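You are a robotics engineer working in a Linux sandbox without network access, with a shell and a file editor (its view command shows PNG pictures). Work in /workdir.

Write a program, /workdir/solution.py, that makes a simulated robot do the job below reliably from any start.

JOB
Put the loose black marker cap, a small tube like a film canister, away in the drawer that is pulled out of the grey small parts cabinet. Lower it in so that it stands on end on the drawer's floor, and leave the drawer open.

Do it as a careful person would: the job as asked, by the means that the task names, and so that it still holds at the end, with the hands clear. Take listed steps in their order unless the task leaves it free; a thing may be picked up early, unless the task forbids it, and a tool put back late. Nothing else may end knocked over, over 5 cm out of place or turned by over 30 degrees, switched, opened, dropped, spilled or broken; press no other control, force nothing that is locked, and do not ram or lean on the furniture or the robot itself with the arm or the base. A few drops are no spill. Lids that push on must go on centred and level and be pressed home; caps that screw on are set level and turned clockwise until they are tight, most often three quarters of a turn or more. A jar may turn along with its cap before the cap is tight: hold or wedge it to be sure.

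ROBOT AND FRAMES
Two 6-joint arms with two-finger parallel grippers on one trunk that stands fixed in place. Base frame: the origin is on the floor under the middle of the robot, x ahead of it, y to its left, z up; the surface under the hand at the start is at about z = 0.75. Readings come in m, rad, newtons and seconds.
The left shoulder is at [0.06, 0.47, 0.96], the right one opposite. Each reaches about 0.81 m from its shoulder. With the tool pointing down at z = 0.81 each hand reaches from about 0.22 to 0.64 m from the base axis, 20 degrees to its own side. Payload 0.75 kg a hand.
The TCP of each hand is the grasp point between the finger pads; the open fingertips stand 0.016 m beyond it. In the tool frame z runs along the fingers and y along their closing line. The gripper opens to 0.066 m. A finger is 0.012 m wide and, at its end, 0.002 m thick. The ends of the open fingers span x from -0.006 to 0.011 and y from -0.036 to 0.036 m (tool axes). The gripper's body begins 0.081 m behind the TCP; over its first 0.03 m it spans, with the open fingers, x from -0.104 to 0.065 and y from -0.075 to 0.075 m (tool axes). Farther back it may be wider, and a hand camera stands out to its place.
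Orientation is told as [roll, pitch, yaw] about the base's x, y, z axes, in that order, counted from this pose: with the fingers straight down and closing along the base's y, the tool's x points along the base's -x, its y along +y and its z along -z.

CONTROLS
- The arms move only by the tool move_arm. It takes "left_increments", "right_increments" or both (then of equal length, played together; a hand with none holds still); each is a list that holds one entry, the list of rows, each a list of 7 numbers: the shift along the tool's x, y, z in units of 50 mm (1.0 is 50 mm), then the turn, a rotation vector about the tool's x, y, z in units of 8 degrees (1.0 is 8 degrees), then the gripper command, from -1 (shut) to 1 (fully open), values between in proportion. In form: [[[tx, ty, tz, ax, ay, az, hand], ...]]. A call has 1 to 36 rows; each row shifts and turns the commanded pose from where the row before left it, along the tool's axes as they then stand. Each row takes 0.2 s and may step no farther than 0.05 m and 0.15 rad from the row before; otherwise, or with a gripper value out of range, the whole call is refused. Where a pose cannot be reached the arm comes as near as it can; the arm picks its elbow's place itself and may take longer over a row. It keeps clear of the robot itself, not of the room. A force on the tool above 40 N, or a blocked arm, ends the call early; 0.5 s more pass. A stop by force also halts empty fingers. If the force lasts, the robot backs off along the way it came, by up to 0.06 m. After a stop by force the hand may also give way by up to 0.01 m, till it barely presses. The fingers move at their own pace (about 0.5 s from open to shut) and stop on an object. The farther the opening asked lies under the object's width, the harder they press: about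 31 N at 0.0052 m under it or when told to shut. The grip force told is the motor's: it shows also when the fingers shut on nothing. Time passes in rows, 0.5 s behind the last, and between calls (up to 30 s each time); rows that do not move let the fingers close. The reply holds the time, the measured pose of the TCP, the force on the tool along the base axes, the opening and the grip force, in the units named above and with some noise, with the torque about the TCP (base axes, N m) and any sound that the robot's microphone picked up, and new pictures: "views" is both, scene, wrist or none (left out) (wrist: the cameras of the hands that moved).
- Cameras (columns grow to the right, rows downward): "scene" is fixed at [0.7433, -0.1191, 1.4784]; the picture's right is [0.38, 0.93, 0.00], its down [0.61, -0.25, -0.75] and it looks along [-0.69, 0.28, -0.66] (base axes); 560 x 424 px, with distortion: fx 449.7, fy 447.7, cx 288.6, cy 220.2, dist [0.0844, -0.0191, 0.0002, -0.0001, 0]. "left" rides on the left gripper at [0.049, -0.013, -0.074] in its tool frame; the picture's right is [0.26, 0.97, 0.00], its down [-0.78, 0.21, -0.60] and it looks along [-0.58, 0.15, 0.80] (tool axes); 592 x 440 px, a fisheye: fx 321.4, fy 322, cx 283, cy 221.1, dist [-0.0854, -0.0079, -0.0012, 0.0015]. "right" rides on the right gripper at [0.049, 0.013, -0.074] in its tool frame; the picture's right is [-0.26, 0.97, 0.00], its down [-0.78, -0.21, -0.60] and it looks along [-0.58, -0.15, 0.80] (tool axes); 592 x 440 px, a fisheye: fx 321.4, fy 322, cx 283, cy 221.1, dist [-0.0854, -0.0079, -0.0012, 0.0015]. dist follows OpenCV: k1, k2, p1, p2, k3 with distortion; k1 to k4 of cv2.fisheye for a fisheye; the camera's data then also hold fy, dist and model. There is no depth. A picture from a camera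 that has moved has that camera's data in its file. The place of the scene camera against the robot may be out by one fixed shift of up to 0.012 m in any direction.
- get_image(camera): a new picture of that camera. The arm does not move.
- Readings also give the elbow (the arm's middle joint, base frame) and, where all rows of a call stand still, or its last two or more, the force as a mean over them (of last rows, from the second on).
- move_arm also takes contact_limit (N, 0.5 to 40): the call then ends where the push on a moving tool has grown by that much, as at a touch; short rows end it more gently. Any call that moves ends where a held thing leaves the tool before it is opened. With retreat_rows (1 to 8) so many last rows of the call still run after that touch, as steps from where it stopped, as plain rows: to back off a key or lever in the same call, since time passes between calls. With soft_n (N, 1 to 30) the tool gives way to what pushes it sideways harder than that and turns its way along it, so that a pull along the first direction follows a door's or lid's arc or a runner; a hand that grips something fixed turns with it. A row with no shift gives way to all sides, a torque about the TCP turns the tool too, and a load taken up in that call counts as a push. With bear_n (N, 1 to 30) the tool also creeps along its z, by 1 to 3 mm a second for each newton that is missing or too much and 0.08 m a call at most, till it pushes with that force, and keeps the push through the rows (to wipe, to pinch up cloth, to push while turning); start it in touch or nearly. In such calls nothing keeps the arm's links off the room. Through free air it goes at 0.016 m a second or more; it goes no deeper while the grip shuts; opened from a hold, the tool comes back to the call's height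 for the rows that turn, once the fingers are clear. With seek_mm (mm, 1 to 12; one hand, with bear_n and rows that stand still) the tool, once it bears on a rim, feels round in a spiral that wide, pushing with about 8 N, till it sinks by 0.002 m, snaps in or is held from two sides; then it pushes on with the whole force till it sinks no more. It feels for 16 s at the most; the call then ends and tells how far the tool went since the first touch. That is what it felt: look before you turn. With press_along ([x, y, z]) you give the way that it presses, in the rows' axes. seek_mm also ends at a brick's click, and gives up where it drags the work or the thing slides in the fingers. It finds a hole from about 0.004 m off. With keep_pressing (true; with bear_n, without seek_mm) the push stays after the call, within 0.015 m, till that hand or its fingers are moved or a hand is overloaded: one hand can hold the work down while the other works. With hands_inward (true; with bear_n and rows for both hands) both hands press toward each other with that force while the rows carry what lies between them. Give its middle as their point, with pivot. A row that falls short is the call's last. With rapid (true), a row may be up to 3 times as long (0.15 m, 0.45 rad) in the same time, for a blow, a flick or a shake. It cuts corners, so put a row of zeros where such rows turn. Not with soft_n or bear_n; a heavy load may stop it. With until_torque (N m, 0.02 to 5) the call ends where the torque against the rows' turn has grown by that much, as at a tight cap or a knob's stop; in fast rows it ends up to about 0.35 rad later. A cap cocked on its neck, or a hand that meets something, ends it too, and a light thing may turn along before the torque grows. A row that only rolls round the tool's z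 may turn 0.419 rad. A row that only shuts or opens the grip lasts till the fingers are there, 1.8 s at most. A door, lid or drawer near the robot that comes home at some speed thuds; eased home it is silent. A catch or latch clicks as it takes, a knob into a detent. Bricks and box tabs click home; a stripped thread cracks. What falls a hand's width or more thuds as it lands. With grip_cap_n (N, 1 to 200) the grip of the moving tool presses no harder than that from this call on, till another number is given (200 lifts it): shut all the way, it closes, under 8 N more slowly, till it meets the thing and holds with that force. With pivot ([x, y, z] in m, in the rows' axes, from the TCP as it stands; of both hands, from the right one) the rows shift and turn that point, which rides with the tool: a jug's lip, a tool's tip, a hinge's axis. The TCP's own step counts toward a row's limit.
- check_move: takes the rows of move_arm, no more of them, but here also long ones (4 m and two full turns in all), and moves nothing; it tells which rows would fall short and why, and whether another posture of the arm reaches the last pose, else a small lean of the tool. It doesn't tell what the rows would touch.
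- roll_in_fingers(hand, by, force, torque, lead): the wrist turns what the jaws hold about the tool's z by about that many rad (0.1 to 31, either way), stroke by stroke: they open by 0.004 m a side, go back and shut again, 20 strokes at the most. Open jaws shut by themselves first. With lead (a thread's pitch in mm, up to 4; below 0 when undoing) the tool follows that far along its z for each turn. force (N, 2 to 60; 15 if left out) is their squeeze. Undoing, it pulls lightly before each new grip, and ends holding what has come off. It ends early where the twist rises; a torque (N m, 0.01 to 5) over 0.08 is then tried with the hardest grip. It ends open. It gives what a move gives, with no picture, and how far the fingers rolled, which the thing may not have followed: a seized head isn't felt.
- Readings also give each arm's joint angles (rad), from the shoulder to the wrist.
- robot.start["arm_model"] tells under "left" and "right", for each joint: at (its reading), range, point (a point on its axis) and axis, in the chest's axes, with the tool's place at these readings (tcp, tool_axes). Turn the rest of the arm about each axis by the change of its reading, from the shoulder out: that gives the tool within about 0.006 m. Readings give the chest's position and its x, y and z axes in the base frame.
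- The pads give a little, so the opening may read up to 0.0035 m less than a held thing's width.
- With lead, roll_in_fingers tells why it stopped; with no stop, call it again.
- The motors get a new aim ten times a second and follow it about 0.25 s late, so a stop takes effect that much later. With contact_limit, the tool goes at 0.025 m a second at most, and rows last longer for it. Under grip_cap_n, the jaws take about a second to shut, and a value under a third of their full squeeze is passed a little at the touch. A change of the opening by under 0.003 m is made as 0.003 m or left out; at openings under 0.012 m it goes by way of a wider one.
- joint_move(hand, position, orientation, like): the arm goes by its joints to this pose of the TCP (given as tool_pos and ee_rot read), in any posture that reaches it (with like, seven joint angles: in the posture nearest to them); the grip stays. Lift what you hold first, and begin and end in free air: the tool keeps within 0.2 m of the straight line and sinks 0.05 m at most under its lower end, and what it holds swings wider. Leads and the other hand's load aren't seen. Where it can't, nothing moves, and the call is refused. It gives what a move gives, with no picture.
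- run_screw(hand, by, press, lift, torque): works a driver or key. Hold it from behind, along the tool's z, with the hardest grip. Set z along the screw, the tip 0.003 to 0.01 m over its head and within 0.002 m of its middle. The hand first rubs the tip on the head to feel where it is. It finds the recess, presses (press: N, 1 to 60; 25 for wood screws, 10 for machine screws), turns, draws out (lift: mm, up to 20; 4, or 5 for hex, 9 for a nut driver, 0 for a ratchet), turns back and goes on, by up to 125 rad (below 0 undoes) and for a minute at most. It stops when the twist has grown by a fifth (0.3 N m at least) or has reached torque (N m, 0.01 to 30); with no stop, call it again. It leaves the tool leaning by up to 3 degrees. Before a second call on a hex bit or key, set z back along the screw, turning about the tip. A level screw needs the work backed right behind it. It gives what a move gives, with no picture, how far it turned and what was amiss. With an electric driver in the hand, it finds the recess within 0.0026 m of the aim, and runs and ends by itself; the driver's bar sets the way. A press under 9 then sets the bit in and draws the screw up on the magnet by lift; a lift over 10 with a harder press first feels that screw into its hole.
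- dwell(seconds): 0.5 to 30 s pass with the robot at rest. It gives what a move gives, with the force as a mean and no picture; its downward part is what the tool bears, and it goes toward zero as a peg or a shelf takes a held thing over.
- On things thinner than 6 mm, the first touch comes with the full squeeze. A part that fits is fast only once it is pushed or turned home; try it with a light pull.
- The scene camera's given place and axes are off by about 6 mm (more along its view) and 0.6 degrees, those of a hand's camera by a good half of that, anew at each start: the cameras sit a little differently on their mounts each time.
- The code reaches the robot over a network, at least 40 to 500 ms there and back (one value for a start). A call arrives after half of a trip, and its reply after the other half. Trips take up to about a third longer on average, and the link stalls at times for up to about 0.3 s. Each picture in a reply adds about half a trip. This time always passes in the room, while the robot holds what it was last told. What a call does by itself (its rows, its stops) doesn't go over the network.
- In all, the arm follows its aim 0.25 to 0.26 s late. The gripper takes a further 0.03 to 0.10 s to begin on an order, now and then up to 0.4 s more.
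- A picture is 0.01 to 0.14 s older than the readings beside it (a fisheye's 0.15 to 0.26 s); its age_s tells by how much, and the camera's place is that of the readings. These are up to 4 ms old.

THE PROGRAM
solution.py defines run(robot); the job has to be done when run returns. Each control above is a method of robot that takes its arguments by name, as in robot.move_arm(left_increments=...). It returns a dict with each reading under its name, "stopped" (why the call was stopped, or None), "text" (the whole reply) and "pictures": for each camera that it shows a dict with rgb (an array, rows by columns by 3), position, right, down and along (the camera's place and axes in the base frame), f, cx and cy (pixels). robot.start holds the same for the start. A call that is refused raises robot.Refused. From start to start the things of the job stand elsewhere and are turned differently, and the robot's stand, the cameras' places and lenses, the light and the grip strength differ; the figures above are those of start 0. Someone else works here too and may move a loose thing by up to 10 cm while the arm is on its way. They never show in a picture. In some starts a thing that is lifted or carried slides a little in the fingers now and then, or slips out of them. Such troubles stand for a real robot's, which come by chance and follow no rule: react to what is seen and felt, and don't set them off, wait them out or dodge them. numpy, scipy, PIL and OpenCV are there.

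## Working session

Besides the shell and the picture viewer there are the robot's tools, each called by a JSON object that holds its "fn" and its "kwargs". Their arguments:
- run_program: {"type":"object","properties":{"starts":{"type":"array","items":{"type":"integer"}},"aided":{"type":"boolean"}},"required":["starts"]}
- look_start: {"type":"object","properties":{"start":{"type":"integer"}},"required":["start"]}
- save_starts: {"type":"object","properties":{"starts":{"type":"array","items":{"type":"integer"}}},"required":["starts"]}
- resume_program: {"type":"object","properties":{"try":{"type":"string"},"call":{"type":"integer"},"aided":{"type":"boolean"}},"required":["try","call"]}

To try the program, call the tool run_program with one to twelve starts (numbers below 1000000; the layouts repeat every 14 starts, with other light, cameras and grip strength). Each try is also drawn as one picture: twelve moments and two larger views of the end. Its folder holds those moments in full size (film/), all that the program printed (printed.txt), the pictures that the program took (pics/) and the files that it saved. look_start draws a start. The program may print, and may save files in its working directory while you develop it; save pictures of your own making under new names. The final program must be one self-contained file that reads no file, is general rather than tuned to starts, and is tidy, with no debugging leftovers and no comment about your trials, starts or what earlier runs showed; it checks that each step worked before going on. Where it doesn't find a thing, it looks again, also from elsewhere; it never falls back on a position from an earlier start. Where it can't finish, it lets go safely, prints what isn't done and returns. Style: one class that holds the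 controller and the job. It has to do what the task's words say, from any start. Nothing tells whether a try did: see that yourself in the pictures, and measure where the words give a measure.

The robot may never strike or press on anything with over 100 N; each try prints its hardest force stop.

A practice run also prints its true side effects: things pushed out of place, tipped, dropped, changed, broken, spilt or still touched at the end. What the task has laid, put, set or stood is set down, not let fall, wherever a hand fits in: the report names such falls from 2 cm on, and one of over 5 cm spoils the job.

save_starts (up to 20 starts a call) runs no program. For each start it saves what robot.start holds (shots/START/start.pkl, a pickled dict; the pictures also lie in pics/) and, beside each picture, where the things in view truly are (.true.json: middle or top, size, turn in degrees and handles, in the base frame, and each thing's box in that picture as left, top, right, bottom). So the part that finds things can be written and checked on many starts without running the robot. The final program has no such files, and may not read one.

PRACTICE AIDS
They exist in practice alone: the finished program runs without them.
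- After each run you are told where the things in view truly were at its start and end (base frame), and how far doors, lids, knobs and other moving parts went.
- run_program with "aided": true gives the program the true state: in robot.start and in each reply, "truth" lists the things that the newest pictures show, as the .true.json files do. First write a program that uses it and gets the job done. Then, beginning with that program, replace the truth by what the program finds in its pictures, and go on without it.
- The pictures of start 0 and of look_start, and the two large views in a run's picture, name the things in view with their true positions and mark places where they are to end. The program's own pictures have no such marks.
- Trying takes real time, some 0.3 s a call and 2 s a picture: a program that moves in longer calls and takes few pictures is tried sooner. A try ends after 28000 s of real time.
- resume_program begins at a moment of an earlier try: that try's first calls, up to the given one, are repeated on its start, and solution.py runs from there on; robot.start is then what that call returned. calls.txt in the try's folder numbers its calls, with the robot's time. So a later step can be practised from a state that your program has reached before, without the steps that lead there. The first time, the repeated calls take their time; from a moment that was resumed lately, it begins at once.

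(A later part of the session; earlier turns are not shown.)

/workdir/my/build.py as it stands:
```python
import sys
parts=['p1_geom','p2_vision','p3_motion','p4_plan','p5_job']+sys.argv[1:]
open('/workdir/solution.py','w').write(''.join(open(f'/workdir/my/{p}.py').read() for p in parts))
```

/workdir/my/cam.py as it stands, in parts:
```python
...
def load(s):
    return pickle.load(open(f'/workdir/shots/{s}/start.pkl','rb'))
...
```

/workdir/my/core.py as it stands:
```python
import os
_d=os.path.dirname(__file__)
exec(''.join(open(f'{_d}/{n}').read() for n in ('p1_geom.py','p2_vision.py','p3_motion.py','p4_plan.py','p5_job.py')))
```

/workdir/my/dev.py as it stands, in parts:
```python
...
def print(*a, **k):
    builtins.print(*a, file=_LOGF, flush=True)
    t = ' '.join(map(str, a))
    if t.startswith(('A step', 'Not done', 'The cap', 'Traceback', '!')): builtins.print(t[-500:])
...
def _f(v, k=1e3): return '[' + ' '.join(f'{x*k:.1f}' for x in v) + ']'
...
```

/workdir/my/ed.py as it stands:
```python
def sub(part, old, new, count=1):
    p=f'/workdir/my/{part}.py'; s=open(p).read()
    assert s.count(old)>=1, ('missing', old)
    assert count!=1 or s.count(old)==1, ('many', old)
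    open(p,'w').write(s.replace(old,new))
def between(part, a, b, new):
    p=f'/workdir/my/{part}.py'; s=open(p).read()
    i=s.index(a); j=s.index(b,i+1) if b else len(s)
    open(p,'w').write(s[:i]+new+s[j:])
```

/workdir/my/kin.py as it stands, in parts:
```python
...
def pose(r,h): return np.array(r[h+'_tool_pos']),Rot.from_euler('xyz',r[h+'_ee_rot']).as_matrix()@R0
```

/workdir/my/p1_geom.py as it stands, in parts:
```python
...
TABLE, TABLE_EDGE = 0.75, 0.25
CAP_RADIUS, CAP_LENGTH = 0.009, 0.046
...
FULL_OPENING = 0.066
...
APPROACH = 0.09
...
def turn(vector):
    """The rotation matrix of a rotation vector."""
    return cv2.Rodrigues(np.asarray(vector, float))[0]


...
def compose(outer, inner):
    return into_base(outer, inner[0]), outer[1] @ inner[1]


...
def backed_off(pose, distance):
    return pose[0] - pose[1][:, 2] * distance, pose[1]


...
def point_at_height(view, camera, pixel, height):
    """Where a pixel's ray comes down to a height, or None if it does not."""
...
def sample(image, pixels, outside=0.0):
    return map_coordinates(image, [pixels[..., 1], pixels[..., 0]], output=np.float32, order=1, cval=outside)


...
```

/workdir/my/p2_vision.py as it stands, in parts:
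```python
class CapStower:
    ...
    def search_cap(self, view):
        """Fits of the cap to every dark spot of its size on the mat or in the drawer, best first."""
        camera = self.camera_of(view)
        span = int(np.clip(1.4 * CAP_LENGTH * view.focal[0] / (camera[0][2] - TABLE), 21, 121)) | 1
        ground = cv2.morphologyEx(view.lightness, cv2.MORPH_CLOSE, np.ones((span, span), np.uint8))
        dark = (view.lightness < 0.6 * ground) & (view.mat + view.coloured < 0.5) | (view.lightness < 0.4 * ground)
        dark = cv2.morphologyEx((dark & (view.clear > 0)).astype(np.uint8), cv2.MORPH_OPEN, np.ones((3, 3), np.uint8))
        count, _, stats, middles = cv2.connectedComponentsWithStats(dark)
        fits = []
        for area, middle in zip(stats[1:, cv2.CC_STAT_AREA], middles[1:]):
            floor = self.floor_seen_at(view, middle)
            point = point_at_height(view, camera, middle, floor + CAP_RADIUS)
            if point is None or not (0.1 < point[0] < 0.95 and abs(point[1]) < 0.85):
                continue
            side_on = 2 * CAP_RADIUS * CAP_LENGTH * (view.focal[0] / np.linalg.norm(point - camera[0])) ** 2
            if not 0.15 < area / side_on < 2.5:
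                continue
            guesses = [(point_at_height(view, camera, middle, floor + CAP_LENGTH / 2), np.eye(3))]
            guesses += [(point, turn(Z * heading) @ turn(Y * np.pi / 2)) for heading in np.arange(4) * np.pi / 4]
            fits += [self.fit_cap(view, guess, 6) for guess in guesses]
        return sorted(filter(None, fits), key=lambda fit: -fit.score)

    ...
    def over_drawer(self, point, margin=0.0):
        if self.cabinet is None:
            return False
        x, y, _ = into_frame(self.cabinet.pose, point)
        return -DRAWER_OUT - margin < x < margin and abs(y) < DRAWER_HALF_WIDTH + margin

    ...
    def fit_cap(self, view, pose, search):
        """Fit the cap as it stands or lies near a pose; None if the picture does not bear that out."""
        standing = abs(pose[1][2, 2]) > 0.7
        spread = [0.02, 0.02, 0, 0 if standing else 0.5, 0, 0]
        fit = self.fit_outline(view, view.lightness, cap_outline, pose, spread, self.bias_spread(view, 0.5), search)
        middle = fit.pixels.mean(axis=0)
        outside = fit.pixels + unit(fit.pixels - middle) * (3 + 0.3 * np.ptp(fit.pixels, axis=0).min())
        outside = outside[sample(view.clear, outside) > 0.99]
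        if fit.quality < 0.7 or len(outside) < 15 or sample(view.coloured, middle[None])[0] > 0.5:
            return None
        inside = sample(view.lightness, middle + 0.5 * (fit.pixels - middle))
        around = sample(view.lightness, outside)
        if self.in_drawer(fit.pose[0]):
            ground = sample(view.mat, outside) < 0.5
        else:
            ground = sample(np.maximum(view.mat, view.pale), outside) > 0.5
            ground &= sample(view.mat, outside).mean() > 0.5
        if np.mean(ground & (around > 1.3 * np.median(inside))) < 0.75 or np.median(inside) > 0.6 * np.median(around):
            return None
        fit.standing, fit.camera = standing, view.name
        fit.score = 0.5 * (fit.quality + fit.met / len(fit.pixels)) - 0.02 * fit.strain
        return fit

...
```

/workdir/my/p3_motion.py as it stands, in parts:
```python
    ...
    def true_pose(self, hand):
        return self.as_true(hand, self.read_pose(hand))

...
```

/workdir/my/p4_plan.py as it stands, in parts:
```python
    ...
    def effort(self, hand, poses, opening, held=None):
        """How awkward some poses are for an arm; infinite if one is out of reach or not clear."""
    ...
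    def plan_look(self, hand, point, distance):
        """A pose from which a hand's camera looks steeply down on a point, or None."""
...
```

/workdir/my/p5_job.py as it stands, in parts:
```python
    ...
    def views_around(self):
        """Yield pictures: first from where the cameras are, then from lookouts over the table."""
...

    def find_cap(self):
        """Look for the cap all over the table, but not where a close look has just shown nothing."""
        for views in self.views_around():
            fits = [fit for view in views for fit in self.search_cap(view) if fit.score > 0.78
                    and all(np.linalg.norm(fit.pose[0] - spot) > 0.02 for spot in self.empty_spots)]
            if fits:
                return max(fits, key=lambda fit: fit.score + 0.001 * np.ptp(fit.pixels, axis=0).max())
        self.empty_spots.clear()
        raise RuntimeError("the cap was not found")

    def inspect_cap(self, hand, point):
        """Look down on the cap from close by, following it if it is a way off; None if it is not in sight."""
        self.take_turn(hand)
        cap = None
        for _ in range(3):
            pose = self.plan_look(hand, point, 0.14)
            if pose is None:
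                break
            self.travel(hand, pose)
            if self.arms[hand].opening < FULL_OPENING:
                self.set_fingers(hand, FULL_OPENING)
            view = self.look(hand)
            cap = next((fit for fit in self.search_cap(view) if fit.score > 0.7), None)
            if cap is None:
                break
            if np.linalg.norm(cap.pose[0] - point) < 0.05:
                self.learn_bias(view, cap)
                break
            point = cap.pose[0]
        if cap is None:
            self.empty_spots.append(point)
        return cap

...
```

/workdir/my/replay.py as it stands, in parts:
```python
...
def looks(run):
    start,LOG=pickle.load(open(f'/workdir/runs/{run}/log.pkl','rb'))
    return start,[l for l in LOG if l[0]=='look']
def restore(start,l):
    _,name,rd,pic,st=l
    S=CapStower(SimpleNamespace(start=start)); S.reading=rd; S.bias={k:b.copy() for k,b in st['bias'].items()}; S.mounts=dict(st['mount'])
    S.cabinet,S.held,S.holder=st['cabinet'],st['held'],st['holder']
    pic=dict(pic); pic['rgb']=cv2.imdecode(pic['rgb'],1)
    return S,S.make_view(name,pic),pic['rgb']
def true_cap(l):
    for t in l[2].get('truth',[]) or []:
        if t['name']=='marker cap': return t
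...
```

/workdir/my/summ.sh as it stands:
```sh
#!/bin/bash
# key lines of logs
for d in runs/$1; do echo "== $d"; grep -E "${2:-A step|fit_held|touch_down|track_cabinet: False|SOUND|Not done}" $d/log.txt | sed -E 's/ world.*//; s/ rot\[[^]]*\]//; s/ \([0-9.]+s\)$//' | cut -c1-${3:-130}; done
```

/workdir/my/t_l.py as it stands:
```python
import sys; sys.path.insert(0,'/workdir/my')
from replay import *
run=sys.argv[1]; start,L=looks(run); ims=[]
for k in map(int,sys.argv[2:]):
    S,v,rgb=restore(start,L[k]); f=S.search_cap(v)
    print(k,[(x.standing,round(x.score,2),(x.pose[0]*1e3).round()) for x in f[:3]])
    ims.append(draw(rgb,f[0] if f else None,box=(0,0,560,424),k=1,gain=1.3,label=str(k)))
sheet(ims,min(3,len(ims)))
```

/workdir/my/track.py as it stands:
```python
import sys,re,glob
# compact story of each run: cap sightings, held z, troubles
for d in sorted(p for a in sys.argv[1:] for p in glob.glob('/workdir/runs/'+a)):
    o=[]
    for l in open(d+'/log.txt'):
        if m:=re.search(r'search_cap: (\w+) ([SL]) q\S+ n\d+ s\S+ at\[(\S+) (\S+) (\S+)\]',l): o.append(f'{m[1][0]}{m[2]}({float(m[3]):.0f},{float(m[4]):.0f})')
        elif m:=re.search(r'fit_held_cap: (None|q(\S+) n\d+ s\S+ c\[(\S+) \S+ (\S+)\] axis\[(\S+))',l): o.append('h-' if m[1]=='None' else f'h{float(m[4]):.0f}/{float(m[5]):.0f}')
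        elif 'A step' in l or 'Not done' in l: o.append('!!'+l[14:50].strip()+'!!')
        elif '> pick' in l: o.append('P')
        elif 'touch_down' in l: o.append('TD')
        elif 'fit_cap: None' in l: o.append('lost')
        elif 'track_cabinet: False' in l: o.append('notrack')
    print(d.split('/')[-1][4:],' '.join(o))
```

View /workdir/my/z.png

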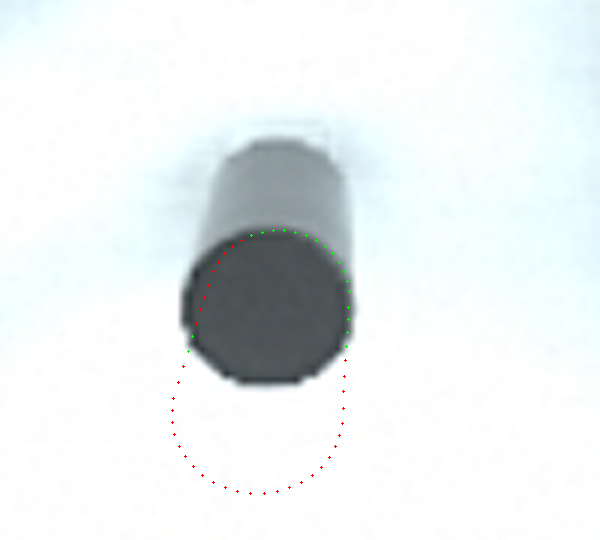

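```bash
cd /workdir; cat > my/t_caps.py <<'E'
# regression of search_cap over all logged looks on which it was run
import sys,re,glob,os; sys.path.insert(0,'/workdir/my')
from replay import *
from multiprocessing import Pool
def job(run):
    start,L=looks(run); txt=open(f'/workdir/runs/{run}/log.txt').read().split('\n') if os.path.exists(f'/workdir/runs/{run}/log.txt') else open(f'/workdir/runs/{run}/printed.txt').read().split('\n')
    out=[]; last={}
    for l in txt:
        if m:=re.search(r'look: #(\d+) (\w+)',l): last[m[2]]=int(m[1])
        if m:=re.search(r'search_cap: (\w+)',l):
            k=last[m[1]]
            try: S,v,rgb=restore(start,L[k])
            except Exception as e: continue
            f=S.search_cap(v); t=true_cap(L[k])
            out.append((run,k,m[1],[(bool(x.standing),round(float(x.score),2),tuple((x.pose[0]*1e3).round().tolist())) for x in f[:6]],t and t['centre']))
    return out
if __name__=='__main__':
    runs=sorted(os.path.basename(p) for a in sys.argv[2:] for p in glob.glob('/workdir/runs/'+a) if os.path.exists(p+'/log.pkl'))
    with Pool(os.cpu_count()) as P: R=[x for r in P.map(job,runs) for x in r]
    pickle.dump(R,open(sys.argv[1],'wb')); print(len(R))
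E
nproc; export OMP_NUM_THREADS=1 OPENBLAS_NUM_THREADS=1; time python3 my/t_caps.py /tmp/before.pkl '008*' '009*'
python3 - <<'E'
import sys; sys.path.insert(0,'/workdir/my')
from ed import *
sub('p2_vision','''            guesses = [(point_at_height(view, camera, middle, floor + CAP_LENGTH / 2), np.eye(3))]
''','''            upright = [point_at_height(view, camera, middle, floor + CAP_LENGTH / 2 + above) - Z * above
                       for above in (0, CAP_LENGTH / 2)]
            guesses = [(centre, np.eye(3)) for centre in upright]
''')
sub('p2_vision','''        if np.mean(ground & (around > 1.3 * np.median(inside))) < 0.75 or np.median(inside) > 0.6 * np.median(around):
''','''        if np.mean(ground & (around > 1.3 * inside)) < 0.75 or inside > 0.6 * np.median(around):
''')
sub('p2_vision','''        inside = sample(view.lightness, middle + 0.5 * (fit.pixels - middle))
''','''        inside = np.percentile(sample(view.lightness, middle + 0.5 * (fit.pixels - middle)), 35)
''')
E
time python3 my/t_caps.py /tmp/after.pkl '008*' '009*'
cat > my/t_cmp.py <<'E'
import pickle,sys
A,B=(pickle.load(open(p,'rb')) for p in sys.argv[1:3])
for a,b in zip(A,B):
    f=lambda r:r[3][0] if r[3] and r[3][0][1]>0.65 else None
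    x,y=f(a),f(b)
    if (x is None)!=(y is None) or (x and (x[0]!=y[0] or abs(x[1]-y[1])>.08 or max(abs(p-q) for p,q in zip(x[2],y[2]))>8)): print(a[:3],x,'->',y)
print('lying best:',[(b[:3],b[3][0]) for b in B if b[3] and not b[3][0][0] and b[3][0][1]>.65])
E
python3 my/t_cmp.py /tmp/before.pkl /tmp/after.pkl
```

```text
2
136
136
('009_start26', 25, 'left') None -> (True, 0.95, (395.0, 125.0, 868.0))
('009_start26', 27, 'left') None -> (True, 0.93, (395.0, 125.0, 868.0))
lying best: [(('008_start18', 5, 'left'), (False, 0.69, (435.0, -368.0, 759.0))), (('008_start19', 5, 'left'), (False, 0.98, (369.0, -256.0, 759.0))), (('008_start20', 4, 'scene'), (False, 0.99, (344.0, -155.0, 759.0))), (('009_start29', 6, 'right'), (False, 0.82, (487.0, -52.0, 759.0))), (('009_start31', 5, 'left'), (False, 0.98, (428.0, -216.0, 759.0)))]
real	0m47.433s
user	1m31.871s
sys	0m0.346s

real	0m55.272s
user	1m48.179s
sys	0m0.353s
```

```bash
cd /workdir; python3 - <<'E'
import sys; sys.path.insert(0,'/workdir/my')
from ed import *
between('p5_job','    def find_cap(self):','    def inspect_cap','''    def misses_at(self, point):
        """How many close looks have shown no cap near a point."""
        return sum(np.linalg.norm(point - spot) < 0.025 for spot in self.empty_spots)

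    def find_cap(self):
        """Look for the cap all over the table, doubting places where a close look has shown nothing."""
        for views in self.views_around():
            fits = [fit for view in views for fit in self.search_cap(view)]
            for fit in fits:
                fit.score -= 0.12 * self.misses_at(fit.pose[0])
            fits = [fit for fit in fits if fit.score > 0.78]
            if fits:
                return max(fits, key=lambda fit: fit.score + 0.001 * np.ptp(fit.pixels, axis=0).max())
        self.empty_spots.clear()
        raise RuntimeError("the cap was not found")

''')
sub('p5_job','pose = self.plan_look(hand, point, 0.14)','pose = self.plan_look(hand, point, 0.14 + 0.04 * self.misses_at(point))')
E
cat > my/scn.py <<'E'

MODE = 'drop_carry'
def scenario(S):
    state = dict(n=0)
    def drop(hand):
        print('! DROP', hand, _f(S.true_pose(hand)[0]))
        z = [0] * 6
        S.reading = S.robot.move_arm(**{hand + '_increments': [[z + [-0.3]] * 3 + [z + [-1]] * 4]})
    def after(name, when, what):
        f = getattr(S, name)
        def g(*a, **k):
            r = f(*a, **k)
            if state['n'] == 0 and when(*a):
                state['n'] += 1; what(*a)
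            return r
        setattr(S, name, g)
    high = lambda h: S.holder == h and S.true_pose(h)[0][2] > TABLE + 0.05
    if MODE == 'drop_carry':
        after('follow', lambda h, *a: S.holder == h and S.true_pose(h)[0][2] > TABLE + 0.12 and not S.over_drawer(S.true_pose(h)[0], 0.03), lambda h, *a: drop(h))
    if MODE == 'drop_lift':
        after('follow', lambda h, *a: S.holder == h, lambda h, *a: drop(h))
    if MODE == 'drop_drawer':
        after('follow', lambda h, *a: S.holder == h and S.over_drawer(S.true_pose(h)[0]), lambda h, *a: drop(h))
    if MODE == 'moved':
        f = S.pick
        def pick(cap, grasp):
            if state['n'] == 0:
                state['n'] = 1
                rng = np.random.default_rng(int(S.reading['time'] * 1e3))
                for _ in range(50):
                    d = turn(Z * rng.uniform(0, 6.28)) @ X * rng.uniform(.02, .1)
                    pose = (cap.pose[0] + d, cap.pose[1])
                    if S.effort(grasp.hand, [compose(pose, grasp.grip), backed_off(compose(pose, grasp.grip), APPROACH)], FULL_OPENING) < 5: break
                cap.pose = pose; print('! MOVED', _f(d))
            return f(cap, grasp)
        S.pick = pick
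E
python3 my/build.py dev scn
```

```text
(no output)
```

{"fn": "run_program", "kwargs": {"starts": [0,1,5,7], "aided": true}}

```text
start 0: the program ran to its end; ended at 124 s after 68 calls; force stops 0; side effects: none; picture: runs/010_start0/film.png
truly, at the start (base frame, m): marker cap middle [0.37, -0.059, 0.773], turned 90.0 degrees; upper right parts drawer middle [0.371, 0.177, 0.865], slid to 0.13 (shut 0.0, open 0.14); white thermo-hygrometer middle [0.55, 0.316, 0.96], turned 132.0 degrees; upper left parts drawer middle [0.501, 0.325, 0.865], slid to 0.0 (shut 0.0, open 0.14); grey small parts cabinet middle [0.51, 0.251, 0.837], turned 90.0 degrees; lower right parts drawer middle [0.501, 0.177, 0.78], slid to 0.0 (shut 0.0, open 0.14); lower left parts drawer middle [0.501, 0.325, 0.78], slid to 0.0 (shut 0.0, open 0.14)
truly, at the end (base frame, m): marker cap middle [0.343, 0.177, 0.868], turned 148.0 degrees; upper right parts drawer middle [0.372, 0.177, 0.865], slid to 0.1291 (shut 0.0, open 0.14); white thermo-hygrometer middle [0.55, 0.316, 0.96], turned 132.0 degrees; upper left parts drawer middle [0.501, 0.325, 0.865], slid to 0.0 (shut 0.0, open 0.14); blue crate middle [0.42, 0.611, 0.852], turned 90.0 degrees; dark red crate middle [0.52, -0.53, 0.86], turned 90.0 degrees; grey small parts cabinet middle [0.51, 0.251, 0.837], turned 90.0 degrees; lower left parts drawer middle [0.501, 0.325, 0.78], slid to 0.0 (shut 0.0, open 0.14); lower right parts drawer middle [0.501, 0.177, 0.78], slid to 0.0 (shut 0.0, open 0.14)
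truly, parts that move: upper right parts drawer slides from 0 (shut) to 140 (open) mm: 130 at the start, 129.1 to 130.3 on the way, 129.1 at the end; upper left parts drawer slides from 0 (shut) to 140 (open) mm: 0 at the start, 0 to 0 on the way, 0 at the end; lower right parts drawer slides from 0 (shut) to 140 (open) mm: 0 at the start, 0 to 0 on the way, 0 at the end; lower left parts drawer slides from 0 (shut) to 140 (open) mm: 0 at the start, 0 to 0 on the way, 0 at the end
! DROP left [353.5 -28.6 973.6]
A step failed: the cap is not in the fingers
The cap stands in the open drawer.

start 1: the program ran to its end; ended at 227 s after 106 calls; force stops 0; side effects: none; picture: runs/010_start1/film.png
truly, at the start (base frame, m): marker cap middle [0.469, -0.06, 0.773], turned 90.0 degrees; upper right parts drawer middle [0.47, 0.176, 0.865], slid to 0.13 (shut 0.0, open 0.14); white thermo-hygrometer middle [0.649, 0.315, 0.96], turned 132.0 degrees; upper left parts drawer middle [0.6, 0.324, 0.865], slid to 0.0 (shut 0.0, open 0.14); grey small parts cabinet middle [0.609, 0.25, 0.837], turned 90.0 degrees
truly, at the end (base frame, m): marker cap middle [0.432, 0.177, 0.868], turned 174.0 degrees; upper right parts drawer middle [0.471, 0.176, 0.865], slid to 0.1295 (shut 0.0, open 0.14); dark red crate middle [0.57, -0.48, 0.86], turned 90.0 degrees; white thermo-hygrometer middle [0.649, 0.315, 0.96], turned 132.0 degrees; upper left parts drawer middle [0.6, 0.324, 0.865], slid to 0.0 (shut 0.0, open 0.14); blue crate middle [0.519, 0.61, 0.852], turned 90.0 degrees
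truly, parts that move: upper right parts drawer slides from 0 (shut) to 140 (open) mm: 130 at the start, 129.5 to 130 on the way, 129.5 at the end; upper left parts drawer slides from 0 (shut) to 140 (open) mm: 0 at the start, 0 to 0 on the way, 0 at the end; lower left parts drawer slides from 0 (shut) to 140 (open) mm: 0 at the start, 0 to 0 on the way, 0 at the end; lower right parts drawer slides from 0 (shut) to 140 (open) mm: 0 at the start, 0 to 0 on the way, 0 at the end
! DROP left [299.7 -15.0 973.0]
A step failed: the cap is not in the fingers
The cap stands in the open drawer.

start 5: the program ran to its end; ended at 135 s after 76 calls; force stops 0; side effects: none; picture: runs/010_start5/film.png
truly, at the start (base frame, m): marker cap middle [0.37, -0.233, 0.773], turned 90.0 degrees; upper right parts drawer middle [0.371, 0.003, 0.865], slid to 0.13 (shut 0.0, open 0.14); white thermo-hygrometer middle [0.55, 0.142, 0.96], turned 132.0 degrees; upper left parts drawer middle [0.501, 0.151, 0.865], slid to 0.0 (shut 0.0, open 0.14); grey small parts cabinet middle [0.51, 0.077, 0.837], turned 90.0 degrees; lower right parts drawer middle [0.501, 0.003, 0.78], slid to 0.0 (shut 0.0, open 0.14); lower left parts drawer middle [0.501, 0.151, 0.78], slid to 0.0 (shut 0.0, open 0.14); dark red crate middle [0.52, -0.58, 0.86], turned 90.0 degrees
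truly, at the end (base frame, m): marker cap middle [0.345, -0.011, 0.868], turned 150.0 degrees; upper right parts drawer middle [0.371, 0.003, 0.865], slid to 0.13 (shut 0.0, open 0.14); blue crate middle [0.42, 0.437, 0.852], turned 90.0 degrees; dark red crate middle [0.52, -0.58, 0.86], turned 90.0 degrees; white thermo-hygrometer middle [0.55, 0.142, 0.96], turned 132.0 degrees; upper left parts drawer middle [0.501, 0.151, 0.865], slid to 0.0 (shut 0.0, open 0.14)
truly, parts that move: upper right parts drawer slides from 0 (shut) to 140 (open) mm: 130 at the start, 130 to 130.1 on the way, 130 at the end; upper left parts drawer slides from 0 (shut) to 140 (open) mm: 0 at the start, 0 to 0 on the way, 0 at the end; lower right parts drawer slides from 0 (shut) to 140 (open) mm: 0 at the start, 0 to 0 on the way, 0 at the end; lower left parts drawer slides from 0 (shut) to 140 (open) mm: 0 at the start, 0 to 0 on the way, 0 at the end
! DROP right [371.6 -236.7 1061.7]
A step failed: the cap is not in the fingers
The cap stands in the open drawer.

start 7: the program ran to its end; ended at 186 s after 105 calls; force stops 0; side effects: none; picture: runs/010_start7/film.png
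truly, at the start (base frame, m): marker cap middle [0.417, -0.11, 0.773], turned 90.0 degrees; upper right parts drawer middle [0.418, 0.126, 0.865], slid to 0.13 (shut 0.0, open 0.14); white thermo-hygrometer middle [0.597, 0.265, 0.96], turned 132.0 degrees; upper left parts drawer middle [0.548, 0.274, 0.865], slid to 0.0 (shut 0.0, open 0.14); grey small parts cabinet middle [0.557, 0.2, 0.837], turned 90.0 degrees
truly, at the end (base frame, m): marker cap middle [0.4, 0.126, 0.868], turned -124.0 degrees; upper right parts drawer middle [0.419, 0.126, 0.865], slid to 0.1296 (shut 0.0, open 0.14); blue crate middle [0.467, 0.56, 0.852], turned 90.0 degrees; white thermo-hygrometer middle [0.597, 0.265, 0.96], turned 132.0 degrees; dark red crate middle [0.52, -0.53, 0.86], turned 90.0 degrees; upper left parts drawer middle [0.548, 0.274, 0.865], slid to 0.0 (shut 0.0, open 0.14); lower left parts drawer middle [0.548, 0.274, 0.78], slid to 0.0 (shut 0.0, open 0.14); grey small parts cabinet middle [0.557, 0.2, 0.837], turned 90.0 degrees
truly, parts that move: upper right parts drawer slides from 0 (shut) to 140 (open) mm: 130 at the start, 129.6 to 130 on the way, 129.6 at the end; upper left parts drawer slides from 0 (shut) to 140 (open) mm: 0 at the start, 0 to 0 on the way, 0 at the end; lower left parts drawer slides from 0 (shut) to 140 (open) mm: 0 at the start, 0 to 0 on the way, 0 at the end; lower right parts drawer slides from 0 (shut) to 140 (open) mm: 0 at the start, 0 to 0 on the way, 0 at the end
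! DROP right [423.4 -117.1 977.5]
A step failed: the cap is not in the fingers
The cap stands in the open drawer.
```

```bash
cd /workdir; python3 my/track.py '010*'; my/summ.sh '010*' 'DROP|search_cap|plan_grasp|put_down:|set_fingers: \w+ 0.000' 200 | sed -E 's/ dz.* others/ others/'
```

```text
start0 sS(364,-60) rS(394,-60) lS(372,-57) P h17/-16 !!the cap is not in the fingers!! sS(345,-29) lS(355,-29) rL(393,-13) lS(354,-29) P h13/-12 h15/-12 h14/-10 h15/-12 TD lS(347,178)
start1 sS(468,-64) rS(469,-55) P h15/-16 h15/-16 h15/-16 TD rS(298,-5) lS(299,-12) P h11/-5 !!the cap is not in the fingers!! sS(298,-15) lS(300,-14) rS(305,-2) lS(300,-14) P h11/-6 h10/-4 h9/-4 h10/-4 TD lS(434,174)
start5 sS(378,-221) lL(371,-250) rS(365,-235) rS(370,-234) P h11/-11 !!the cap is not in the fingers!! sS(379,-224) rS(368,-238) rS(371,-237) P h11/-10 h12/-11 notrack h12/-12 h12/-12 TD rS(348,-12)
start7 sS(425,-114) rS(393,-130) rS(420,-120) P h11/2 !!the cap is not in the fingers!! sS(425,-114) rS(422,-120) rS(421,-119) P h12/1 h16/-1 h16/-1 TD rS(267,-33) lS(259,-23) P h11/-5 h11/-4 h10/-4 h- TD lS(401,123)
== runs/010_start0
16   search_cap: scene S q1.00 n60 s0.7 at[363.7 -60.5 773.0] others S0.98
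16   search_cap: left none
16   search_cap: right S q1.00 n64 s2.2 at[394.3 -60.2 773.0] others S0.95 L0.95 L0.95
16   plan_grasp: left e1.43 direct True toolz[12.9 -22.5 -96.6] x[-48.0 83.8 -25.9]
29   search_cap: left S q1.00 n60 s1.3 at[371.5 -57.2 773.0] others S0.97
29   plan_grasp: left e1.48 direct True toolz[13.2 -22.3 -96.6] x[-49.1 83.2 -25.9]
45   set_fingers: left 0.000 -> 0.0167 30.0N at[371.2 -57.8 788.2] TRUE [0.37, -0.059, 0.773] tilt 0
! DROP left [353.5 -28.6 973.6]
55   search_cap: scene S q1.00 n62 s0.8 at[345.1 -29.0 773.0] others S0.98
55   search_cap: left S q1.00 n54 s1.2 at[354.8 -28.9 773.0] others S0.98
55   search_cap: right L q1.00 n66 s1.4 at[393.4 -13.2 759.0] others L0.97 S0.96 S0.95
55   plan_grasp: left e0.82 direct True toolz[8.6 -15.1 -98.5] x[-48.8 85.5 -17.4]
66   search_cap: left S q1.00 n60 s1.1 at[354.1 -29.1 773.0] others S0.97
66   plan_grasp: left e0.90 direct True toolz[8.8 -15.0 -98.5] x[-50.0 84.9 -17.4]
82   set_fingers: left 0.000 -> 0.0167 31.0N at[353.5 -29.9 784.6] TRUE [0.351, -0.029, 0.773] tilt 0
112   put_down: e0.69 [0.3467 0.1795 0.8445] yaw -5 standing True
118   search_cap: left S q0.98 n55 s1.5 at[347.1 178.4 867.5] others S0.95 L0.53 L0.53
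== runs/010_start1
14   search_cap: scene S q1.00 n64 s1.2 at[467.5 -64.1 773.0] others S0.97 L0.94 L0.94
14   search_cap: left none
14   search_cap: right none
14   plan_grasp: right e0.13 direct False toolz[12.3 12.3 -98.5] x[-69.8 -69.5 -17.4]
44   search_cap: right S q1.00 n60 s1.8 at[468.8 -54.7 773.0] others S0.96
44   plan_grasp: right e0.16 direct False toolz[18.2 18.4 -96.6] x[-67.8 -68.8 -25.9]
62   set_fingers: right 0.000 -> 0.0167 33.1N at[468.8 -55.3 787.9] TRUE [0.47, -0.06, 0.773] tilt 0
89   put_down: e1.11 [ 0.3  -0.    0.75] yaw 63 standing True
94   search_cap: right S q1.00 n56 s1.0 at[297.5 -5.3 773.0] others S0.98
94   plan_grasp: left e0.41 direct True toolz[0.0 0.0 -100.0] x[-44.7 89.4 0.0]
113   search_cap: left S q1.00 n56 s1.1 at[299.2 -11.8 773.0] others S0.98
113   plan_grasp: left e0.43 direct True toolz[3.9 -7.8 -99.6] x[-44.3 89.2 -8.7]
142   set_fingers: left 0.000 -> 0.0168 31.4N at[300.4 -13.1 784.3] TRUE [0.3, -0.009, 0.773] tilt 0
! DROP left [299.7 -15.0 973.0]
153   search_cap: scene S q0.75 n48 s0.8 at[297.7 -15.1 773.0] others S0.73 L0.70
153   search_cap: left S q0.91 n49 s0.8 at[299.8 -14.0 773.0] others S0.89
153   search_cap: right S q1.00 n48 s1.1 at[304.6 -1.8 773.0] others S0.83 L0.69 L0.69
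153   plan_grasp: left e0.42 direct True toolz[3.9 -7.8 -99.6] x[-44.3 89.2 -8.7]
163   search_cap: left S q1.00 n56 s1.1 at[299.5 -14.0 773.0] others S0.98
163   plan_grasp: left e0.42 direct True toolz[3.9 -7.8 -99.6] x[-44.2 89.3 -8.7]
183   set_fingers: left 0.000 -> 0.0168 33.4N at[300.8 -15.2 783.6] TRUE [0.3, -0.01, 0.773] tilt 0
214   put_down: e0.37 [0.4328 0.1736 0.8445] yaw 2 standing True
220   search_cap: left S q0.98 n55 s1.4 at[434.1 173.6 867.5] others S0.95
== runs/010_start5
11   search_cap: scene S q1.00 n68 s1.0 at[377.7 -221.4 773.0] others L0.97 L0.97 S0.97
11   search_cap: left L q1.00 n66 s0.8 at[370.8 -249.9 759.0] others L0.98 S0.97 S0.96
11   search_cap: right S q1.00 n60 s1.5 at[365.2 -234.8 773.0] others S0.97
11   plan_grasp: right e0.18 direct False toolz[-0.0 0.0 -100.0] x[29.0 -95.7 0.0]
26   search_cap: right S q1.00 n58 s1.3 at[370.5 -234.1 773.0] others S0.97
26   plan_grasp: right e1.03 direct True toolz[13.8 10.5 -98.5] x[-78.4 -59.6 -17.4]
40   set_fingers: right 0.000 -> 0.0167 32.8N at[372.4 -233.7 783.0] TRUE [0.37, -0.233, 0.773] tilt 0
! DROP right [371.6 -236.7 1061.7]
52   search_cap: scene S q1.00 n68 s1.2 at[379.3 -223.8 773.0] others L0.97 L0.97 S0.96
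52   search_cap: left none
52   search_cap: right S q1.00 n52 s1.0 at[368.4 -238.3 773.0] others S0.98
52   plan_grasp: right e1.05 direct True toolz[13.9 10.4 -98.5] x[-78.7 -59.2 -17.4]
74   search_cap: right S q1.00 n56 s1.4 at[371.1 -237.3 773.0] others S0.97 L0.53 L0.50
74   plan_grasp: right e1.03 direct True toolz[13.9 10.4 -98.5] x[-78.8 -59.0 -17.4]
90   set_fingers: right 0.000 -> 0.0167 33.3N at[372.0 -237.5 784.3] TRUE [0.37, -0.237, 0.773] tilt 0
122   put_down: e0.95 [ 0.3471 -0.0112  0.8445] yaw 98 standing True
128   search_cap: right S q1.00 n60 s1.5 at[348.0 -12.4 867.5] others S0.97
== runs/010_start7
12   search_cap: scene S q1.00 n62 s1.1 at[425.3 -113.9 773.0] others S0.97
12   search_cap: left none
12   search_cap: right S q1.00 n62 s2.3 at[393.2 -129.7 773.0] others S0.95 L0.90 L0.90
12   plan_grasp: right e0.04 direct False toolz[0.0 0.0 -100.0] x[-91.2 -41.1 0.0]
29   search_cap: right S q1.00 n56 s2.9 at[420.2 -119.5 773.0] others S0.94
29   plan_grasp: right e0.03 direct False toolz[0.0 0.0 -100.0] x[-71.7 -69.8 0.0]
45   set_fingers: right 0.000 -> 0.0168 32.7N at[424.3 -116.7 782.9] TRUE [0.417, -0.11, 0.773] tilt 0
! DROP right [423.4 -117.1 977.5]
63   search_cap: scene S q1.00 n62 s1.3 at[425.2 -114.1 773.0] others S0.97
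63   search_cap: left none
63   search_cap: right S q0.94 n51 s1.1 at[421.9 -119.7 773.0] others S0.92
63   plan_grasp: right e0.04 direct False toolz[6.2 6.1 -99.6] x[-71.3 -69.5 -8.7]
72   search_cap: right S q0.98 n55 s1.0 at[421.4 -119.1 773.0] others S0.96
72   plan_grasp: right e0.03 direct False toolz[0.0 0.0 -100.0] x[-71.7 -69.7 0.0]
86   set_fingers: right 0.000 -> 0.0168 28.9N at[424.1 -117.3 784.0] TRUE [0.417, -0.11, 0.773] tilt 0
110   put_down: e1.25 [ 0.27 -0.03  0.75] yaw 105 standing True
116   search_cap: right S q1.00 n56 s1.2 at[267.0 -33.1 773.0] others S0.98
116   plan_grasp: left e0.52 direct True toolz[0.4 -8.7 -99.6] x[-4.1 99.5 -8.7]
134   search_cap: left S q0.91 n51 s1.1 at[259.2 -23.2 773.0] others S0.89
134   plan_grasp: left e0.56 direct True toolz[0.3 -8.7 -99.6] x[-3.4 99.6 -8.7]
148   set_fingers: left 0.000 -> 0.0168 32.1N at[259.3 -26.2 784.4] TRUE [0.259, -0.023, 0.773] tilt 0
174   put_down: e0.37 [0.4009 0.1245 0.8445] yaw -5 standing True
180   search_cap: left S q1.00 n56 s1.9 at[401.4 123.2 867.5] others S0.96
```

```bash
cd /workdir; python3 - <<'E'
s=open('my/scn.py').read()
s=s.replace("MODE = 'drop_carry'","MODE = 'topple'")
s=s.replace("    def after(name","""    def topple(hand):
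        rng = np.random.default_rng(int(S.reading['time'] * 1e3)); a = rng.uniform(0, 6.28)
        print('! TOPPLE', hand, _f(S.true_pose(hand)[0]), round(np.degrees(a)))
        z = [0] * 6; r = [0, 0, 0, np.cos(a), np.sin(a), 0]
        S.reading = S.robot.move_arm(**{hand + '_increments': [[r + [-1]] * 4 + [z + [-1]] * 2 + [z + [0.2]] * 5 + [[-x for x in r] + [0.2]] * 4 + [z + [-1]] * 4]})
    def after(name""")
s=s.replace("    if MODE == 'drop_lift'","""    if MODE == 'topple':
        after('follow', lambda h, *a: S.holder == h and S.true_pose(h)[0][2] > TABLE + 0.045, lambda h, *a: topple(h))
    if MODE == 'topple_drawer':
        after('follow', lambda h, *a: S.holder == h and S.over_drawer(S.true_pose(h)[0]), lambda h, *a: topple(h))
    if MODE == 'drop_lift'""")
open('my/scn.py','w').write(s)
E
python3 my/build.py dev scn
```

```text
(no output)
```

{"fn": "run_program", "kwargs": {"starts": [0,1,5,7], "aided": true}}

```text
start 0: the program ran to its end; ended at 545 s after 347 calls; force stops 0; side effects: none; picture: runs/011_start0/film.png
truly, at the start (base frame, m): marker cap middle [0.37, -0.059, 0.773], turned 90.0 degrees; upper right parts drawer middle [0.371, 0.177, 0.865], slid to 0.13 (shut 0.0, open 0.14); white thermo-hygrometer middle [0.55, 0.316, 0.96], turned 132.0 degrees; upper left parts drawer middle [0.501, 0.325, 0.865], slid to 0.0 (shut 0.0, open 0.14); grey small parts cabinet middle [0.51, 0.251, 0.837], turned 90.0 degrees; lower right parts drawer middle [0.501, 0.177, 0.78], slid to 0.0 (shut 0.0, open 0.14); lower left parts drawer middle [0.501, 0.325, 0.78], slid to 0.0 (shut 0.0, open 0.14)
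truly, at the end (base frame, m): marker cap middle [0.272, -0.039, 0.759], turned 117.0 degrees; upper right parts drawer middle [0.371, 0.177, 0.865], slid to 0.13 (shut 0.0, open 0.14); white thermo-hygrometer middle [0.55, 0.316, 0.96], turned 132.0 degrees; upper left parts drawer middle [0.501, 0.325, 0.865], slid to 0.0 (shut 0.0, open 0.14); dark red crate middle [0.52, -0.53, 0.86], turned 90.0 degrees; blue crate middle [0.42, 0.611, 0.852], turned 90.0 degrees; grey small parts cabinet middle [0.51, 0.251, 0.837], turned 90.0 degrees; lower left parts drawer middle [0.501, 0.325, 0.78], slid to 0.0 (shut 0.0, open 0.14)
truly, parts that move: upper right parts drawer slides from 0 (shut) to 140 (open) mm: 130 at the start, 130 to 130 on the way, 130 at the end; upper left parts drawer slides from 0 (shut) to 140 (open) mm: 0 at the start, 0 to 0 on the way, 0 at the end; lower right parts drawer slides from 0 (shut) to 140 (open) mm: 0 at the start, 0 to 0 on the way, 0 at the end; lower left parts drawer slides from 0 (shut) to 140 (open) mm: 0 at the start, 0 to 0 on the way, 0 at the end
! TOPPLE left [367.9 -55.6 803.2] 179
A step failed: the cap is not in the fingers
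Not done: the cap does not stand in the drawer.

start 1: the program ran to its end; ended at 228 s after 103 calls; force stops 0; side effects: none; picture: runs/011_start1/film.png
truly, at the start (base frame, m): marker cap middle [0.469, -0.06, 0.773], turned 90.0 degrees; upper right parts drawer middle [0.47, 0.176, 0.865], slid to 0.13 (shut 0.0, open 0.14); white thermo-hygrometer middle [0.649, 0.315, 0.96], turned 132.0 degrees; upper left parts drawer middle [0.6, 0.324, 0.865], slid to 0.0 (shut 0.0, open 0.14); grey small parts cabinet middle [0.609, 0.25, 0.837], turned 90.0 degrees
truly, at the end (base frame, m): marker cap middle [0.433, 0.176, 0.868], turned 109.0 degrees; upper right parts drawer middle [0.471, 0.176, 0.865], slid to 0.1292 (shut 0.0, open 0.14); dark red crate middle [0.57, -0.48, 0.86], turned 90.0 degrees; white thermo-hygrometer middle [0.649, 0.315, 0.96], turned 132.0 degrees; upper left parts drawer middle [0.6, 0.324, 0.865], slid to 0.0 (shut 0.0, open 0.14); blue crate middle [0.519, 0.61, 0.852], turned 90.0 degrees
truly, parts that move: upper right parts drawer slides from 0 (shut) to 140 (open) mm: 130 at the start, 129.2 to 130.2 on the way, 129.2 at the end; upper left parts drawer slides from 0 (shut) to 140 (open) mm: 0 at the start, 0 to 0 on the way, 0 at the end; lower left parts drawer slides from 0 (shut) to 140 (open) mm: 0 at the start, 0 to 0 on the way, 0 at the end; lower right parts drawer slides from 0 (shut) to 140 (open) mm: 0 at the start, 0 to 0 on the way, 0 at the end
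! TOPPLE right [466.6 -57.1 803.1] 238
A step failed: the cap is not in the fingers
The cap stands in the open drawer.

start 5: the program ran to its end; ended at 252 s after 148 calls; force stops 1, the hardest at 40 N; side effects: none; picture: runs/011_start5/film.png
truly, at the start (base frame, m): marker cap middle [0.37, -0.233, 0.773], turned 90.0 degrees; upper right parts drawer middle [0.371, 0.003, 0.865], slid to 0.13 (shut 0.0, open 0.14); white thermo-hygrometer middle [0.55, 0.142, 0.96], turned 132.0 degrees; upper left parts drawer middle [0.501, 0.151, 0.865], slid to 0.0 (shut 0.0, open 0.14); grey small parts cabinet middle [0.51, 0.077, 0.837], turned 90.0 degrees; lower right parts drawer middle [0.501, 0.003, 0.78], slid to 0.0 (shut 0.0, open 0.14); lower left parts drawer middle [0.501, 0.151, 0.78], slid to 0.0 (shut 0.0, open 0.14); dark red crate middle [0.52, -0.58, 0.86], turned 90.0 degrees
truly, at the end (base frame, m): marker cap middle [0.345, -0.01, 0.868], turned -155.0 degrees; upper right parts drawer middle [0.371, 0.003, 0.865], slid to 0.1305 (shut 0.0, open 0.14); blue crate middle [0.42, 0.437, 0.852], turned 90.0 degrees; dark red crate middle [0.52, -0.58, 0.86], turned 90.0 degrees; white thermo-hygrometer middle [0.55, 0.142, 0.96], turned 132.0 degrees; upper left parts drawer middle [0.501, 0.151, 0.865], slid to 0.0 (shut 0.0, open 0.14)
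truly, parts that move: upper right parts drawer slides from 0 (shut) to 140 (open) mm: 130 at the start, 130 to 130.6 on the way, 130.5 at the end; upper left parts drawer slides from 0 (shut) to 140 (open) mm: 0 at the start, 0 to 0 on the way, 0 at the end; lower right parts drawer slides from 0 (shut) to 140 (open) mm: 0 at the start, 0 to 0 on the way, 0 at the end; lower left parts drawer slides from 0 (shut) to 140 (open) mm: 0 at the start, 0 to 0 on the way, 0 at the end
! TOPPLE right [372.4 -235.2 806.7] 96
A step failed: the cap is not in the fingers
A step failed: the right arm was stopped: stopped in row 1 (right hand): the force on the tool passed its limit at 40 N (the readings are from after the stop); the commanded pose is now the measured one
The cap stands in the open drawer.

start 7: the program ran to its end; ended at 185 s after 98 calls; force stops 1, the hardest at 40 N; side effects: none; picture: runs/011_start7/film.png
truly, at the start (base frame, m): marker cap middle [0.417, -0.11, 0.773], turned 90.0 degrees; upper right parts drawer middle [0.418, 0.126, 0.865], slid to 0.13 (shut 0.0, open 0.14); white thermo-hygrometer middle [0.597, 0.265, 0.96], turned 132.0 degrees; upper left parts drawer middle [0.548, 0.274, 0.865], slid to 0.0 (shut 0.0, open 0.14); grey small parts cabinet middle [0.557, 0.2, 0.837], turned 90.0 degrees
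truly, at the end (base frame, m): marker cap middle [0.399, 0.125, 0.868], turned 100.0 degrees; upper right parts drawer middle [0.418, 0.126, 0.865], slid to 0.1299 (shut 0.0, open 0.14); blue crate middle [0.467, 0.56, 0.852], turned 90.0 degrees; white thermo-hygrometer middle [0.597, 0.265, 0.96], turned 132.0 degrees; dark red crate middle [0.52, -0.53, 0.86], turned 90.0 degrees; upper left parts drawer middle [0.548, 0.274, 0.865], slid to 0.0 (shut 0.0, open 0.14); lower left parts drawer middle [0.548, 0.274, 0.78], slid to 0.0 (shut 0.0, open 0.14); grey small parts cabinet middle [0.557, 0.2, 0.837], turned 90.0 degrees
truly, parts that move: upper right parts drawer slides from 0 (shut) to 140 (open) mm: 130 at the start, 129.9 to 130 on the way, 129.9 at the end; upper left parts drawer slides from 0 (shut) to 140 (open) mm: 0 at the start, 0 to 0 on the way, 0 at the end; lower left parts drawer slides from 0 (shut) to 140 (open) mm: 0 at the start, 0 to 0 on the way, 0 at the end; lower right parts drawer slides from 0 (shut) to 140 (open) mm: 0 at the start, 0 to 0 on the way, 0 at the end
! TOPPLE right [423.7 -118.0 800.9] 93
A step failed: the right arm was stopped: stopped in row 6 (right hand): the force on the tool passed its limit at 40 N (the readings are from after the stop); the commanded pose is now the measured one
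A step failed: the cap has shifted too far in the fingers to be set down as planned
The cap stands in the open drawer.
```

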